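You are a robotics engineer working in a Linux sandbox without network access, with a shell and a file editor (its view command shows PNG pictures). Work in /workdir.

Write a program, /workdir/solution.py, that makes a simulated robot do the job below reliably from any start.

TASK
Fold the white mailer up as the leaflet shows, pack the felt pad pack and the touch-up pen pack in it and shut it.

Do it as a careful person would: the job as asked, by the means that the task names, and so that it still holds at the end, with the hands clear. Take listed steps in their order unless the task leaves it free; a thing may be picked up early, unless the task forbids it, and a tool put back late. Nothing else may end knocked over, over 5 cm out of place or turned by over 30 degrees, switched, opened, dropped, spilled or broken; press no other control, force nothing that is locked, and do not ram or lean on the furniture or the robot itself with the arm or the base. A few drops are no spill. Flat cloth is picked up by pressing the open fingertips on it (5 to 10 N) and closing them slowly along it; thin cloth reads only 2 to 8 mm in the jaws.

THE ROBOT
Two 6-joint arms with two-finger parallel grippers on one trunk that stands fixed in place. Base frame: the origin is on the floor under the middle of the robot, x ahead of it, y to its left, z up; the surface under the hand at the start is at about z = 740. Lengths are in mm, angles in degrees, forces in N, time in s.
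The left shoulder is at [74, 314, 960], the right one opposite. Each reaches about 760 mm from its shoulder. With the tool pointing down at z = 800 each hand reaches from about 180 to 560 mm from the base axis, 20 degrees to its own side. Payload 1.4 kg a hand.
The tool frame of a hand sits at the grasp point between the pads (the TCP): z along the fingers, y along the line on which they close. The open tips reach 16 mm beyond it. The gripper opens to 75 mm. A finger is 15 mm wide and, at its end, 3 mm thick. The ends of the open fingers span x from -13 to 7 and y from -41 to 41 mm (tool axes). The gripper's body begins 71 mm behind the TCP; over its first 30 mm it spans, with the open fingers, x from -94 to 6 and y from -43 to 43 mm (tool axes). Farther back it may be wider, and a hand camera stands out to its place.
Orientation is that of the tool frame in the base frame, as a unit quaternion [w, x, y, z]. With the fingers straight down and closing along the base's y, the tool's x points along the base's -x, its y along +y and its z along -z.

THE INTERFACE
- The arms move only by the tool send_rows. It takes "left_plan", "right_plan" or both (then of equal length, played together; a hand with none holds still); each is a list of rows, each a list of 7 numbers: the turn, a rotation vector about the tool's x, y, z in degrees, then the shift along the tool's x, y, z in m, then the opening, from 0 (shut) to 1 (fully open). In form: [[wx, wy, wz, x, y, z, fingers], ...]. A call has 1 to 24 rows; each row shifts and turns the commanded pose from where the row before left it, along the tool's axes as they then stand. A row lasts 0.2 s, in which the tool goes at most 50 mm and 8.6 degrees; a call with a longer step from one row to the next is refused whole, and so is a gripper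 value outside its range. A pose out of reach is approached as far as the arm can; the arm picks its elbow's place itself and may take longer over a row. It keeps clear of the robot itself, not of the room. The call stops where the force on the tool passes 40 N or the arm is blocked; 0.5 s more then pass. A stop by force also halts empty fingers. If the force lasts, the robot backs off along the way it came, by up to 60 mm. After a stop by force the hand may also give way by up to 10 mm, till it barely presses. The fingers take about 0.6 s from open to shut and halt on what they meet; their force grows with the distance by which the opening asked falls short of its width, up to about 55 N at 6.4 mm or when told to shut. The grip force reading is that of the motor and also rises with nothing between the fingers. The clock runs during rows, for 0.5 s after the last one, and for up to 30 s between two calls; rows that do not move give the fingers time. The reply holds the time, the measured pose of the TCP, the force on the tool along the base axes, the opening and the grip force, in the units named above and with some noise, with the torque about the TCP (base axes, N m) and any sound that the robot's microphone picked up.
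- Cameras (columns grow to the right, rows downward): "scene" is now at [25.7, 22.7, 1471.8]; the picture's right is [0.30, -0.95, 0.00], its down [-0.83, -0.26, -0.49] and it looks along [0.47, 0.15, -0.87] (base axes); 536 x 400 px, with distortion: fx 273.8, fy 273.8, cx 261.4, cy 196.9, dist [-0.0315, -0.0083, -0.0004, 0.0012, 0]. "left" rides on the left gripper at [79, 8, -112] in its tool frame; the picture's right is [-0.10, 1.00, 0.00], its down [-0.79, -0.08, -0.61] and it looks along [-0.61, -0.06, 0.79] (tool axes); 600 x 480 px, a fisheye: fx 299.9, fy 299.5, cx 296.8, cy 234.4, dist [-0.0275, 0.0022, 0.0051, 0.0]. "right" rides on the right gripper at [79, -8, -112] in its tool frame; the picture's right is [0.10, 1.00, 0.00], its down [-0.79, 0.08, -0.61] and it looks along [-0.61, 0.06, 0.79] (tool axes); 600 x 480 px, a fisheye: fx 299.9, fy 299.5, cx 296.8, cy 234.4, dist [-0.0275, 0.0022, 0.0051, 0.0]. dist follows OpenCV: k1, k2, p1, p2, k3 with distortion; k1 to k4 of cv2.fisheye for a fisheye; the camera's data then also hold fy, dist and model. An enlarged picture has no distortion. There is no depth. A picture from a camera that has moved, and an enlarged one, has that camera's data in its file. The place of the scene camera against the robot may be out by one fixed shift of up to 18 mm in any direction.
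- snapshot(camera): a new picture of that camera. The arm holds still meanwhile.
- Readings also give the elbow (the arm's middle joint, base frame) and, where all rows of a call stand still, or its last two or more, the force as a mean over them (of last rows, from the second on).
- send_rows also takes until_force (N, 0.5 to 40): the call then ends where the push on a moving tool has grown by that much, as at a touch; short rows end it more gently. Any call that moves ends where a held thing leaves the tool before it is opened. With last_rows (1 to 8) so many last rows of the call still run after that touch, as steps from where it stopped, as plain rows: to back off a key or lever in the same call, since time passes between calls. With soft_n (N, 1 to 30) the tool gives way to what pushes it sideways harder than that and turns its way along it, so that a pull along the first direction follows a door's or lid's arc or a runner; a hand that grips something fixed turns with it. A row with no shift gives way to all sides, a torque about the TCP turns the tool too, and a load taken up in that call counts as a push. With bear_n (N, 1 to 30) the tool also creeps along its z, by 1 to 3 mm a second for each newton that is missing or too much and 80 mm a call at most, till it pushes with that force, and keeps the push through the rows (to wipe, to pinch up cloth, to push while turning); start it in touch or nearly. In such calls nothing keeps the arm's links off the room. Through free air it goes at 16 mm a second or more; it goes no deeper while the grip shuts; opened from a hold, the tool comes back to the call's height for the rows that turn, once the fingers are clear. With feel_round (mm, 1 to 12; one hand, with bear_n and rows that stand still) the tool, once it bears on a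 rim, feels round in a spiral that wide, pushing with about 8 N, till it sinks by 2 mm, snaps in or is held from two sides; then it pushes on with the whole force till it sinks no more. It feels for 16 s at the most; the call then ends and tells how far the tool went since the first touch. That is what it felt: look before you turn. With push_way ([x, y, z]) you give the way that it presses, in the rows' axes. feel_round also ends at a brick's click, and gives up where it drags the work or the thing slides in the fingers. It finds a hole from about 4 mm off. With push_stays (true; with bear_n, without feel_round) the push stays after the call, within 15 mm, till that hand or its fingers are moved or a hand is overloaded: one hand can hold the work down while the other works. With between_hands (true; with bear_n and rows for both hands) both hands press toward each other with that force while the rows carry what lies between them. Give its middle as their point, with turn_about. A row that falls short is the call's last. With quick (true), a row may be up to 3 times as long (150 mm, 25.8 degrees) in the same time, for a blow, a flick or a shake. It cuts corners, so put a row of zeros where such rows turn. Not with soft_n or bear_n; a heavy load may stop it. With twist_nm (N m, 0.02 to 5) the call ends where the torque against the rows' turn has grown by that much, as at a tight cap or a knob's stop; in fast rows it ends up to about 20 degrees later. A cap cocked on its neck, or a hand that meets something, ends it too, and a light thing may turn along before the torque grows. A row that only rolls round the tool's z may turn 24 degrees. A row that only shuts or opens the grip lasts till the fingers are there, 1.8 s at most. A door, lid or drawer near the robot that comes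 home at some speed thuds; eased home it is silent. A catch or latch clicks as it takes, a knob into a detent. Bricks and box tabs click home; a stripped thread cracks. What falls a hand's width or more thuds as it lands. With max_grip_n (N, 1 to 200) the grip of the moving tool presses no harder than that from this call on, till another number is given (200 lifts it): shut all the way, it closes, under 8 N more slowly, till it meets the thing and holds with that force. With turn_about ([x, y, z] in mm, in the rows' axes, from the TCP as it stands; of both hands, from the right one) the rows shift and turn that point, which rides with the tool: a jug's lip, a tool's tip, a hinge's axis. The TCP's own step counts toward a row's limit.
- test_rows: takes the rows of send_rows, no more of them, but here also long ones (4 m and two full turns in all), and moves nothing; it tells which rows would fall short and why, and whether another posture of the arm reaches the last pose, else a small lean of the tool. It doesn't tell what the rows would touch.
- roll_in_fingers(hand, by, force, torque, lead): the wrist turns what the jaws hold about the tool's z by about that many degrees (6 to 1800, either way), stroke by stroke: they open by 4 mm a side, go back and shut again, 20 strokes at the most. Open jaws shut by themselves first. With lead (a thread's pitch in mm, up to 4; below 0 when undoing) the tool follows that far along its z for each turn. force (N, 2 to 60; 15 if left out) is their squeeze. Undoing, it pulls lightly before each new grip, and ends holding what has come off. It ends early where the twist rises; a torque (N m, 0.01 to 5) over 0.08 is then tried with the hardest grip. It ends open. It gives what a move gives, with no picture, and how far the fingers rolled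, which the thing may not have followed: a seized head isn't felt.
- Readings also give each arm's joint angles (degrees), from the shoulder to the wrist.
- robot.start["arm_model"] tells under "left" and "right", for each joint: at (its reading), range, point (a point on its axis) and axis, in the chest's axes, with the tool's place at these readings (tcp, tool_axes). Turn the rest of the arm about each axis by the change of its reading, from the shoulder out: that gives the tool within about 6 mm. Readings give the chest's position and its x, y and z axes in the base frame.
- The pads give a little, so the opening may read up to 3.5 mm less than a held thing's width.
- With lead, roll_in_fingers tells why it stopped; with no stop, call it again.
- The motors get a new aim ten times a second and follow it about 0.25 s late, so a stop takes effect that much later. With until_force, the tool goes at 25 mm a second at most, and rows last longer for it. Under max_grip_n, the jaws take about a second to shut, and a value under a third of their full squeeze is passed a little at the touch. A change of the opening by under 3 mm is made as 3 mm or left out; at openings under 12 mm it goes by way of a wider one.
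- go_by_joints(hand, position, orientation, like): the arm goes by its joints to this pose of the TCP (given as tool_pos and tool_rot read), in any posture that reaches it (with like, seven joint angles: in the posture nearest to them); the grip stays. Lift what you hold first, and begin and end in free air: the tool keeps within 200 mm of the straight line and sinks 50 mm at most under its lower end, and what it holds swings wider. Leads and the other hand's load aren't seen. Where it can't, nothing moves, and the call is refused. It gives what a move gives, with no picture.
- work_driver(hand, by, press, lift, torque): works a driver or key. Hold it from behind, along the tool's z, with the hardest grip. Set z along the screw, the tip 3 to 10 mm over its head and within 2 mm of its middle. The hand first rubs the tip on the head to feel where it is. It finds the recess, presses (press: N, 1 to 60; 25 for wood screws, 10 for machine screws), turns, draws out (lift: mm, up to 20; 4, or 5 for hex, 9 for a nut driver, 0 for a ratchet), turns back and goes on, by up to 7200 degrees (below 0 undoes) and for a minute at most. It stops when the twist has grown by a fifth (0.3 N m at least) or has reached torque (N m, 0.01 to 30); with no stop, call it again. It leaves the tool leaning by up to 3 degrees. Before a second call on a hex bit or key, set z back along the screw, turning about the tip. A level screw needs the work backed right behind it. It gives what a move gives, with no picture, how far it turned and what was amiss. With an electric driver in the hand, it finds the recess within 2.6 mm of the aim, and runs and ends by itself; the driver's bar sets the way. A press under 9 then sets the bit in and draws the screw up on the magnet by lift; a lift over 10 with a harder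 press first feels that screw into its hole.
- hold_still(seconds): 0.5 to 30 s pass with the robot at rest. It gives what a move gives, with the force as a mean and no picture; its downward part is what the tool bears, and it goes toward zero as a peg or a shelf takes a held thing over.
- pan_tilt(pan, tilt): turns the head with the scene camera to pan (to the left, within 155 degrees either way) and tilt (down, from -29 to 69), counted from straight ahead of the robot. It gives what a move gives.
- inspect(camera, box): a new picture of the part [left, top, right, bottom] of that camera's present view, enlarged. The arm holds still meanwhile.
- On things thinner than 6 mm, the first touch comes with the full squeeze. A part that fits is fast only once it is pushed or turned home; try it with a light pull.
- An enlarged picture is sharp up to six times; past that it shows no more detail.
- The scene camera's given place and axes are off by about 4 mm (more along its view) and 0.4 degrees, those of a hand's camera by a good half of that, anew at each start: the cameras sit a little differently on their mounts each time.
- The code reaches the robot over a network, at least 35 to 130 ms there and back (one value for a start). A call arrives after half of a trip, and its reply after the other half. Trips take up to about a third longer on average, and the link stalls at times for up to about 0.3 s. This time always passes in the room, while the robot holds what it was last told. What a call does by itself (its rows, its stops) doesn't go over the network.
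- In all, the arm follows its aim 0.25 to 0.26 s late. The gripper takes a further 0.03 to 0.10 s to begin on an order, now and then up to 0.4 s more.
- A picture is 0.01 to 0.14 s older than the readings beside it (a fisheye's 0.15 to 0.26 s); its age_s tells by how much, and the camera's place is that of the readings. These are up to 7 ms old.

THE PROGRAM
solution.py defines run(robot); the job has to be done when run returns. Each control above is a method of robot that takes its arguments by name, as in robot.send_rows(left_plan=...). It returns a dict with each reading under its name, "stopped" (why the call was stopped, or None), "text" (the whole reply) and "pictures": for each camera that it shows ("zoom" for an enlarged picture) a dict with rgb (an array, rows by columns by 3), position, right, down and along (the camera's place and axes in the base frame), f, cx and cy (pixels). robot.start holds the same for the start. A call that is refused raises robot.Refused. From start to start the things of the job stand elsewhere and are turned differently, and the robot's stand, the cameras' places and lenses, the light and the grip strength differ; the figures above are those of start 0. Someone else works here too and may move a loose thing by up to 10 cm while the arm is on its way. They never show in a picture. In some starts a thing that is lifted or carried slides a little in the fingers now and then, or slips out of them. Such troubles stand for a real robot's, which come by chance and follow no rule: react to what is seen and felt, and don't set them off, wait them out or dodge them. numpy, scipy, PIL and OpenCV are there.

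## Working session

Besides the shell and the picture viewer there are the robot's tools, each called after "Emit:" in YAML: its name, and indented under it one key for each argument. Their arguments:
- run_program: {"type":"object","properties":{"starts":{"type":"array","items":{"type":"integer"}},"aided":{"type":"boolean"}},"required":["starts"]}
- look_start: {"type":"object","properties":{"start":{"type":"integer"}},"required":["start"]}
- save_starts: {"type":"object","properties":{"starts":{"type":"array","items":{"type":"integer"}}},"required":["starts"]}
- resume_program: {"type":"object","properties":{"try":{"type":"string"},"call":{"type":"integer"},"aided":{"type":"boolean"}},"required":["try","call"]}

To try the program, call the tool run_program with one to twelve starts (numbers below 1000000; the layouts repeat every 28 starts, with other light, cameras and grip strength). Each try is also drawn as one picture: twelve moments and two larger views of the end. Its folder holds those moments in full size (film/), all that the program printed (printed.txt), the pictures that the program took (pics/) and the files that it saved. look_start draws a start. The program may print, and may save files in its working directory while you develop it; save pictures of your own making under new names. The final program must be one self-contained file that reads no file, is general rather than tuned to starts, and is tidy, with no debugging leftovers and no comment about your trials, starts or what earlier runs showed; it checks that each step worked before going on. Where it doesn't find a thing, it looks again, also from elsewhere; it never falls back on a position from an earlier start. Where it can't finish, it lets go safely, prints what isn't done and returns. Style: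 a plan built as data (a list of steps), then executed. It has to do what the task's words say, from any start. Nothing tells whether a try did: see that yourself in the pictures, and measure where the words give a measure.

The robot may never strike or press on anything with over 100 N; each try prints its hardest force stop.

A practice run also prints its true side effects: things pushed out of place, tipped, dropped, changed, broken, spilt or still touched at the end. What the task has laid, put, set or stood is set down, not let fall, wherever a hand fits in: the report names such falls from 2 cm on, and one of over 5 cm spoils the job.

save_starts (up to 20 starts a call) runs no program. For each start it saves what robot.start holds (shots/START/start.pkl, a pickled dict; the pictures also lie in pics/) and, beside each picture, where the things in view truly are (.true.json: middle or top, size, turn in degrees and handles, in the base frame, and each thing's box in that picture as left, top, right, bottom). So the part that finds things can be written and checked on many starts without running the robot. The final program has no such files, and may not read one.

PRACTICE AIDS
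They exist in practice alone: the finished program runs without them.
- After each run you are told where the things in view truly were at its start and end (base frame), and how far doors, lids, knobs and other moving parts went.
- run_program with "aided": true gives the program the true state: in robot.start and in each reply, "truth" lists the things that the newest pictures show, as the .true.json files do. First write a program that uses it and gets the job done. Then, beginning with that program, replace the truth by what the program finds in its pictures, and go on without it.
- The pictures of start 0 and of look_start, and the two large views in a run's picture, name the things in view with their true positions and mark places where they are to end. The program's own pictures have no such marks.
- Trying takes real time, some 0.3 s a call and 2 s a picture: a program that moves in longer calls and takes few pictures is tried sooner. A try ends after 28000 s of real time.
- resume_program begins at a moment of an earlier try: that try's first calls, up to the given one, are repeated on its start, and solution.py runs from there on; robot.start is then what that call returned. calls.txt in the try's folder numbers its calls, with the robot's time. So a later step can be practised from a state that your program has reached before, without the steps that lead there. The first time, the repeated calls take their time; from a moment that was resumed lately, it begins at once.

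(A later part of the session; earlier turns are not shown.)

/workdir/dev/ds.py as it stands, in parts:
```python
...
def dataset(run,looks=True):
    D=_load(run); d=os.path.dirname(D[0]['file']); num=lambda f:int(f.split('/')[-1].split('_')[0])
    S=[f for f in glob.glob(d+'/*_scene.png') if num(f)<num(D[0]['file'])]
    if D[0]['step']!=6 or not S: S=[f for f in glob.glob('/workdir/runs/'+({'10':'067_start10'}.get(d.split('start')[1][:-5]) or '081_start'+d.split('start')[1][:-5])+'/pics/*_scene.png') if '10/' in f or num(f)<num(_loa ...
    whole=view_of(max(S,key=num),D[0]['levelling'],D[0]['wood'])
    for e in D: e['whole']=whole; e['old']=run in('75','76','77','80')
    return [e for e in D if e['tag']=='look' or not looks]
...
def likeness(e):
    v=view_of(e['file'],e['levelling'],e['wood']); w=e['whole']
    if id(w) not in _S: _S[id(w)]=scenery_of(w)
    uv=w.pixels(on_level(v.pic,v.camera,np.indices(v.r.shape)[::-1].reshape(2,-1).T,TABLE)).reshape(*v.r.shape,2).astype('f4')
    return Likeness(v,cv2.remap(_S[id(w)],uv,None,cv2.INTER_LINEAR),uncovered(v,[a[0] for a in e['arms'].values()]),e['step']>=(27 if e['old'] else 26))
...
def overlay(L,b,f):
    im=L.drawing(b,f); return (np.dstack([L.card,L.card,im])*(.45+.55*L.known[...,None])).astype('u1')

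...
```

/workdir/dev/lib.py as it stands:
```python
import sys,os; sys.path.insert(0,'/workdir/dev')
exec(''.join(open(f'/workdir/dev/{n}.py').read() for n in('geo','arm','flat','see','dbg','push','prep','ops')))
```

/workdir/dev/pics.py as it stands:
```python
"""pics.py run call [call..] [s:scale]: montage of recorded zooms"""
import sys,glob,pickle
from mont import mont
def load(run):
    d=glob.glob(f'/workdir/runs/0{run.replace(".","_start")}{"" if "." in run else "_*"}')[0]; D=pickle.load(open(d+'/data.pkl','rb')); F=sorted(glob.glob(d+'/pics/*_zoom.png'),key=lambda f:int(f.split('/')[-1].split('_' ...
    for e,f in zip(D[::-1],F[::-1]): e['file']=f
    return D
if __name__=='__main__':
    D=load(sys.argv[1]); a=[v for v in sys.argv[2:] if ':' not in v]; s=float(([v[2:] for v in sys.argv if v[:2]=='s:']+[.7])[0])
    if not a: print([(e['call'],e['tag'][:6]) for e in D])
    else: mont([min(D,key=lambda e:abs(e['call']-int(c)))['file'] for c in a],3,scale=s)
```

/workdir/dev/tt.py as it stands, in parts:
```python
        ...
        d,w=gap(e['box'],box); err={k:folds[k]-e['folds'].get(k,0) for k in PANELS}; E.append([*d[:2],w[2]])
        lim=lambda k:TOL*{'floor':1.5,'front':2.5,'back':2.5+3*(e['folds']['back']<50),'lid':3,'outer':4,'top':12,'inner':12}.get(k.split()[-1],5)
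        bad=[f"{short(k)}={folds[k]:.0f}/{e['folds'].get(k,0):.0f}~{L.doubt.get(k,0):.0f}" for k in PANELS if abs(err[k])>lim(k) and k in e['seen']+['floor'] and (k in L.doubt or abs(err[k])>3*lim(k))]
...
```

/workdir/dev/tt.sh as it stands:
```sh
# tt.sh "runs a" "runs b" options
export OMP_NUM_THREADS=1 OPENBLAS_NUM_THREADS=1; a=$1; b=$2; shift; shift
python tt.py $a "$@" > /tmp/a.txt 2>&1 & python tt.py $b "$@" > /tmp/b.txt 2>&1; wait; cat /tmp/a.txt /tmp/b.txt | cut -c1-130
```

```bash
cd /workdir/dev; sed -i "s/lim=lambda k:TOL\*{/lim=lambda k:TOL*(1+(e['step']>25))*{/" tt.py; bash tt.sh "82 81.1 77" "81.3 80 81.2" a:26 n:7
```

```text
82 567 26 [-0.5 -0.5 -0.1] lid=23/14~0 tuck=1/121~1 m842/907 q0.82
82 569 26 [-0.5 -0.7 -0.5] tuck=99/125~6 m763/811 q0.80
82 574 26 [-0.9 -1.2  0.1] lid=82/76~0 tuck=88/101~2 m460/662 q0.89
82 576 26 [-0.1 -1.1 -0.2] lid=84/77~0 tuck=79/100~0 m495/701 q0.86
82 587 26 [-0.9 -0.5 -0.2] rw=67/95~0 m1173/1558 q0.84
82 5 of 6 mean [-0.5 -0.9 -0.2] sd [0.3 0.3 0.2] q [80.2 83.7] 8.0s
81.1 702 26 [-0.3 -0.   0.2] lid=20/11~0 tuck=8/125~1 m1023/1108 q0.79
81.1 706 26 [-0.7 -0.2  0.1] lid=58/50~0 m1312/1236 q0.73
81.1 708 26 [-0.8 -0.7  0.1] lid=82/74~0 m661/692 q0.74
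81.1 720 26 [-1.4 -0.3 -0.2] tuck=50/79~1 rw=74/94~1 m1061/1898 q0.82
81.1 725 26 [-0.7 -1.  -0.4] rw=67/94~0 m355/518 q0.84
81.1 737 26 [-1.5 -0.5  0.4] rw=73/94~1 m1050/970 q0.80
81.1 742 26 [-1.5 -1.3  0.2] rw=65/94~0 m403/558 q0.83
81.1 8 of 9 mean [-1.  -0.6  0.1] sd [0.6 0.4 0.3] q [73.  80.2] 8.2s
77 540 27 [-0.1 -0.  -0.2] lw=-22/96~0 m1139/1287 q0.82
77 541 27 [-0.1  0.  -0.2] lw=-46/96~0 m1029/1263 q0.83
77 548 28 [ 0.  -0.5  0.1] lw=-66/96~0 m1246/1310 q0.79
77 551 28 [ 3.3  0.2 -0.5] lid=76/24~0 tuck=18/128~1 lw=-95/96~0 m2160/1446 q0.65
77 553 28 [-0.8 -0.7  0. ] lid=54/45~0 lw=-117/96~1 rw=86/97~1 m1899/1907 q0.68
77 556 28 [-0.5 -1.3  0.3] lw=-117/96~12 m1195/1534 q0.79
77 568 28 [-0.5 -0.8 -0.1] lw=-97/96~0 m1318/1635 q0.83
77 7 of 8 mean [ 0.1 -0.4 -0.1] sd [1.2 0.5 0.2] q [65.3 80.4] 6.8s
81.3 691 26 [-1.  -0.3  0. ] lid=18/11~0 tuck=10/122~1 m1020/1266 q0.82
81.3 694 26 [11.5  1.3 -0.1] lid=83/20~0 tuck=14/131~1 m2126/1468 q0.68
81.3 696 26 [ 3.5 -0.2  1.9] lid=79/28~0 tuck=5/136~1 lw=71/96~0 m2165/1644 q0.69
81.3 698 26 [-0.5 -0.3  0.1] tuck=-9/136~0 m1488/1774 q0.76
81.3 701 26 [13.3  1.2 -0.4] lid=78/51~0 tuck=26/136~1 rw=83/93~2 m2071/1225 q0.63
81.3 703 26 [-0.2 -0.8 -0.5] rw=68/93~0 m508/776 q0.81
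81.3 715 26 [-0.7 -0.1  0. ] rw=74/93~1 m859/1746 q0.88
81.3 11 of 11 mean [ 1.9 -0.1  0.2] sd [5.1 0.7 0.6] q [62.8 82.4] 8.2s
80 525 27 [0.1 0.5 0.2] lw=-18/97~0 m1096/1189 q0.80
80 526 27 [0.2 0.6 0.2] lw=-42/97~0 m1022/1138 q0.81
80 533 28 [ 0.1 -0.4 -0.1] lw=-70/97~0 m967/965 q0.83
80 536 28 [ 0.1 -0.1 -0.2] tuck=116/126~4 lw=-57/97~0 m1128/1016 q0.80
80 538 28 [-1.  -0.9 -0. ] lw=-86/97~0 m1343/1389 q0.74
80 541 28 [-0.6 -1.4  0.2] lw=-86/97~12 m1006/1317 q0.79
80 553 28 [-0.5 -1.1  0.1] lw=-83/97~0 m1233/1633 q0.84
80 7 of 8 mean [-0.2 -0.3  0.1] sd [0.4 0.7 0.1] q [74.  80.8] 7.6s
81.2 569 26 [-0.1 -0.4 -0.1] tuck=25/126~1 m597/611 q0.89
81.2 573 26 [ 2.1 -0.3  1.9] lid=21/14~0 tuck=9/137~1 m1081/849 q0.82
81.2 575 26 [-1.1 -0.3  1.3] lid=20/8~0 tuck=-3/142~1 rw=82/95~0 m1155/811 q0.82
81.2 577 26 [-0.4 -0.6 -0.1] lid=11/2~0 tuck=9/142~1 m744/848 q0.88
81.2 579 26 [-2.5 -1.  -0.9] tuck=24/141~1 m1219/1588 q0.79
81.2 581 26 [53.1  8.1 -3.9] lid=71/-1~0 tuck=27/141~1 lw=68/96~0 m1660/1720 q0.65
81.2 583 26 [25.4  4.9  4. ] lid=83/-1~0 tuck=25/141~2 lw=66/96~0 m1472/1600 q0.69
81.2 13 of 14 mean [ 1.5 -4.4  0.7] sd [21.9  9.5  3.1] q [53.6 79.6] 7.6s
```

```bash
cd /workdir/dev; python - <<'E'
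from ds import *
ims=[]
for run,c in (('82',574),('82',587),('81.3',694),('77',553),('82',567),('81.1',720)):
    D=dataset(run); e=min(D,key=lambda e:abs(e['call']-c)); L=likeness(e); ims.append(cv2.resize(overlay(L,e['box'],e['folds']),(482,360)))
cv2.imwrite('/tmp/m.png',np.vstack([np.hstack(ims[:3]),np.hstack(ims[3:])]))
E
```

```text
(no output)
```

View /tmp/m.png

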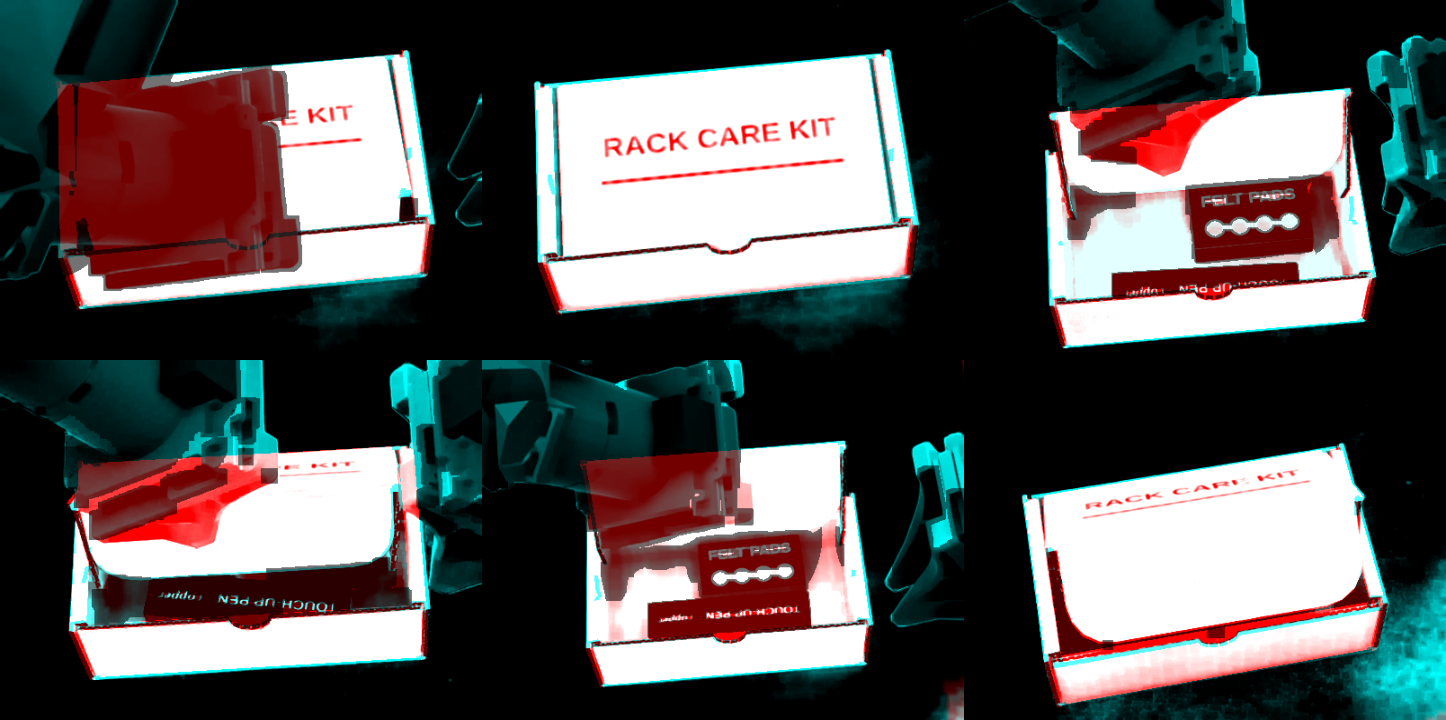

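```bash
cd /workdir/dev; cp ops.py ../old/ops_ctx12.py; cp aided.py ../old/aided_ctx12.py; grep -n "hidden\|\.shows\|\.card" *.py | grep -v "^track\|^ds\|^tt" | cut -c1-110; cat push.py
```

```text
see.py:32:        self.card = np.clip(((self.b - self.r) / (self.r + .3) - .05) / .32, 0, 1)
see.py:35:        self.hidden = cv2.dilate(cv2.erode(hand.astype('u1'), np.ones((9, 9))), np.ones((17, 17))).a
see.py:42:        return inside & (sample(self.hidden, uv) < .1)


# ---------------------------------------------------------------- pushing the flat blank about
HAND = np.array([(x, y, z) for y in (-1, 1) for x, y, z in ((0, 41 * y, 16), (-30, 62 * y, -56), (-94, 50 * y, -60),
                                                            (105, 22 * y, -112), (-44, 30 * y, -195))])
# Places on the cut edges with room for a fingertip, and the way in which it pushes there.
RIMS = np.array([[(x, s * y), (u, s * v)] for s in (1, -1) for x, y, u, v in (
    (47.5, 185, -1, 0), (-47.5, 185, 1, 0), (30, 213, 0, -1), (-25, 213, 0, -1), (-77, 136.6, 0, -1),
    (77, 136.6, 0, -1), (-109.4, 72, 1, 0), (-109.4, 30, 1, 0), (169, 130.3, 0, -1), (193, 106, -.94, -.33),
    (144, 124, .55, -.83), (228, 77, 0, -1), (259.8, 35, -1, 0))]) @ np.eye(2, 3)
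HUB, GYRATION = np.array([38., 0, 0]), 130.  # the middle of the blank's weight, and how far that spreads


def tips_at(point, R, spot=END):
    return pose(point - R @ spot, R)


def raised(T, height):
    return pose([0, 0, height]) @ T


def off_leaflet(leaflet, points):
    """The least distance of these points from the leaflet, which leans back from its near left corner."""
    x, y, z = np.moveaxis(np.asarray(points), -1, 0)
    ahead, beside = leaflet[0] + .5 * (z - TABLE) - x, y - leaflet[1]
    return np.where((ahead > 0) & (beside > 0), np.hypot(ahead, beside), np.maximum(ahead, beside)).min(-1)


def twist_between(A, B):
    """The slide (mm) and turn (mm at the radius of gyration) of the blank's hub from pose A to pose B."""
    T = inv(A @ pose(HUB)) @ B @ pose(HUB)
    return np.array([*T[:2, 3], np.radians(heading(T)) * GYRATION])


def push_misfits(twist):
    """For each two places on the edge, how far pushes there fall short of moving the blank this way."""
    cones = [[(*f[:2], np.cross(point - HUB, f)[2] / GYRATION) for f in push + np.cross([[0, 0, -.5], [0, 0, .5]], push)]
             for point, push in RIMS]
    misfit = np.ones((len(RIMS),) * 2)
    for i, j in itertools.combinations(range(len(RIMS)), 2):
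        line = unit(RIMS[j, 0] - RIMS[i, 0])
        if min(line @ RIMS[i, 1], -line @ RIMS[j, 1]) < .65:  # else the two fingers would jam the card
            misfit[i, j] = misfit[j, i] = nnls(np.r_[np.array(cones[i] + cones[j]).T, .06 * np.eye(4)],
                                               np.r_[unit(twist), 0, 0, 0, 0])[1]
    return misfit


class Pusher:
    """Plans strokes in which a flat-lying fingertip of each hand pushes the blank by its edges."""
    STEP, STEPS = 8., 20

    def __init__(self, arms, edge, leaflet, packs):
        self.arms, self.edge, self.leaflet, self.packs = arms, edge, leaflet, packs
        twists = [unit(t) * self.STEP for t in itertools.product((-1, 0, 1), (-1, 0, 1), (-2, -1, 0, 1, 2))
                  if any(t) and (any(t[:2]) or abs(t[2]) < 2)]
        self.routes = np.array([self.route(twist, self.STEPS) for twist in twists])
        self.misfits = np.array([push_misfits(twist) for twist in twists])
        self.turns = {arm: [tool(-azimuth * arm.side, 38, -90 * arm.side) for azimuth in (40, 60, 80, 100)] for arm in arms}
        self.charts = {arm: [self.chart(arm, R) for R in self.turns[arm]] for arm in arms}

    def route(self, twist, n):
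        """The blank's poses, from the one that it has, after each of n steps by this twist."""
        step = pose(HUB) @ on_table(*twist[:2], np.degrees(twist[2] / GYRATION), 0) @ pose(-HUB)
        return np.array([np.linalg.matrix_power(step, min(k, n)) for k in range(self.STEPS + 1)])

    def chart(self, arm, R):
        """Where on the table, in cells of 5 mm, the fingertip can lie in this orientation."""
        tips = np.stack(np.broadcast_arrays(*np.ogrid[0:900:5, -600:600:5], TABLE), -1)
        hand = tips[..., None, :] + (HAND - END) @ R.T
        x, y, _ = np.moveaxis(tips + R @ [-44, 0, -182] - arm.points[0], -1, 0)
        reach, swing = np.hypot(x, y), arm.side * wrap(np.degrees(np.arctan2(R[1, 2], R[0, 2]) - np.arctan2(y, x)))
        return ((reach > 250) & (reach < np.interp(swing, [-120, -60, -20], [455, 530, 555])) & (swing > -120) & (swing < 25)
                & (tips[..., 0] > self.edge + 8) & (hand[..., 0].min(-1) > 168) & (off_leaflet(self.leaflet, hand) > 20))

    def room(self, blanks):
        """How far the blank in these poses is from the leaflet, the packs, the robot and the table's edge."""
        outline = np.einsum('...ij,nj->...ni', blanks[..., :3, :3], EDGE_POINT[::6]) + blanks[..., None, :3, 3]
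        packs = [(np.abs(at(inv(T), outline)[..., :2]) - PACKS[name][:2] / 2).max(-1).min(-1) for name, T in self.packs.items()]
        return np.min([off_leaflet(self.leaflet, outline), *packs, outline[..., 0].min(-1) - 110,
                       (blanks @ [*HUB, 1])[..., 0] - self.edge - 60], axis=0)

    def tips(self, routes, R):
        """Where the fingertip is when it touches each place on the edge, led by where it is first set down."""
        points, ways = (np.einsum('...ij,nj->...ni', routes[..., :3, :3], RIMS[:, k]) for k in (0, 1))
        ahead = ways @ unit(R[:, 2] * (X + Y))
        tips = points + routes[..., None, :3, 3] + Z - ways * (6 * np.abs(ways @ R[:, 0]) + .5 * ahead)[..., None]
        return np.concatenate([(tips - 12 * ways)[:, :1], tips], 1), np.concatenate([ahead[:, :1], ahead], 1) > -.2

    def strokes(self, blank, goal, enough):
        """For each way to move the blank: its poses, how well it is pushed, and each hand's orientation and places."""
        routes, misfits, twist = blank @ self.routes, self.misfits, twist_between(blank, goal)
        n = int(np.linalg.norm(twist) / self.STEP) + 1
        if n <= self.STEPS and abs(twist[2]) < GYRATION:
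            twist = np.r_[(rot(Z, -np.degrees(twist[2] / GYRATION) * (n - 1) / n / 2) @ (twist * (X + Y)))[:2], twist[2]]
            routes, misfits = np.r_[routes, [blank @ self.route(twist / n, n)]], np.r_[misfits, [push_misfits(twist)]]
        hands, m = [], np.arange(len(routes))[:, None]
        for arm in self.arms:
            tips, free = map(np.array, zip(*(self.tips(routes, R) for R in self.turns[arm])))
            cells = np.clip(((tips[..., :2] + [0, 600]) / 5).round().astype(int), 0, [179, 239])
            free &= [chart[cell[..., 0], cell[..., 1]] for chart, cell in zip(self.charts[arm], cells)]
            turn_ = free.cumprod(2).sum(2).argmax(0)
            pick = turn_, m, slice(None), np.arange(len(RIMS))
            hands.append((turn_, tips[pick], free[pick]))
        (_, left, left_free), (_, right, right_free) = hands
        free = left_free[:, :, None] & right_free[:, None] & (left[:, :, None, :, 1] > right[:, None, :, :, 1] + 50)
        free[..., 1:] &= (self.room(routes) > enough)[:, None, None]
        steps = (np.logical_and.accumulate(free, -1).sum(-1) - 2) * (misfits < .25)
        for k, score in enumerate(steps * (1 - misfits) ** 3):
            pair = np.unravel_index(score.argmax(), score.shape)
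            if steps[k][pair] > 0:
                yield routes[k, :steps[k][pair] + 1], misfits[k][pair], {
                    arm: (self.turns[arm][turn_[k, i]], tips[k, i]) for arm, (turn_, tips, _), i in zip(self.arms, hands, pair)}

    def plan(self, blank, goal):
        """Each hand's poses for the first of the fewest strokes that lead the blank to the goal."""
        def left_over(T):
            return np.linalg.norm(twist_between(T, goal))
        enough = min(25, self.room(blank) - 2, self.room(goal) - 2)
        queue, seen, best = [(0, 0, 0, blank, None)], set(), (np.inf, None)
        count = itertools.count(1)
        while queue and len(seen) < 150 and best[0] > 3:
            _, _, cost, T, first = heapq.heappop(queue)
            cell = tuple(np.round(twist_between(goal, T) / 20))
            if first:
                best = min(best, (left_over(T), first), key=lambda option: option[0])
            if cell in seen or best[0] <= 3:
                continue
            seen.add(cell)
            for route, misfit, hands in self.strokes(T, goal, enough):
                for n in {len(route) - 1, 1 + int(np.argmin([left_over(end) for end in route[1:]]))}:
                    stroke = first or {arm: [tips_at(tip, R) for tip in tips[:n + 2]] for arm, (R, tips) in hands.items()}
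                    spent, rest = cost + 1 + 3 * misfit + n / 40, left_over(route[n])
                    heapq.heappush(queue, (spent + (rest > 3) + rest / 40, next(count), spent, route[n], stroke))
        if best[1] is None:
            raise Trouble('the mailer lies out of reach')
        return best[1]
```

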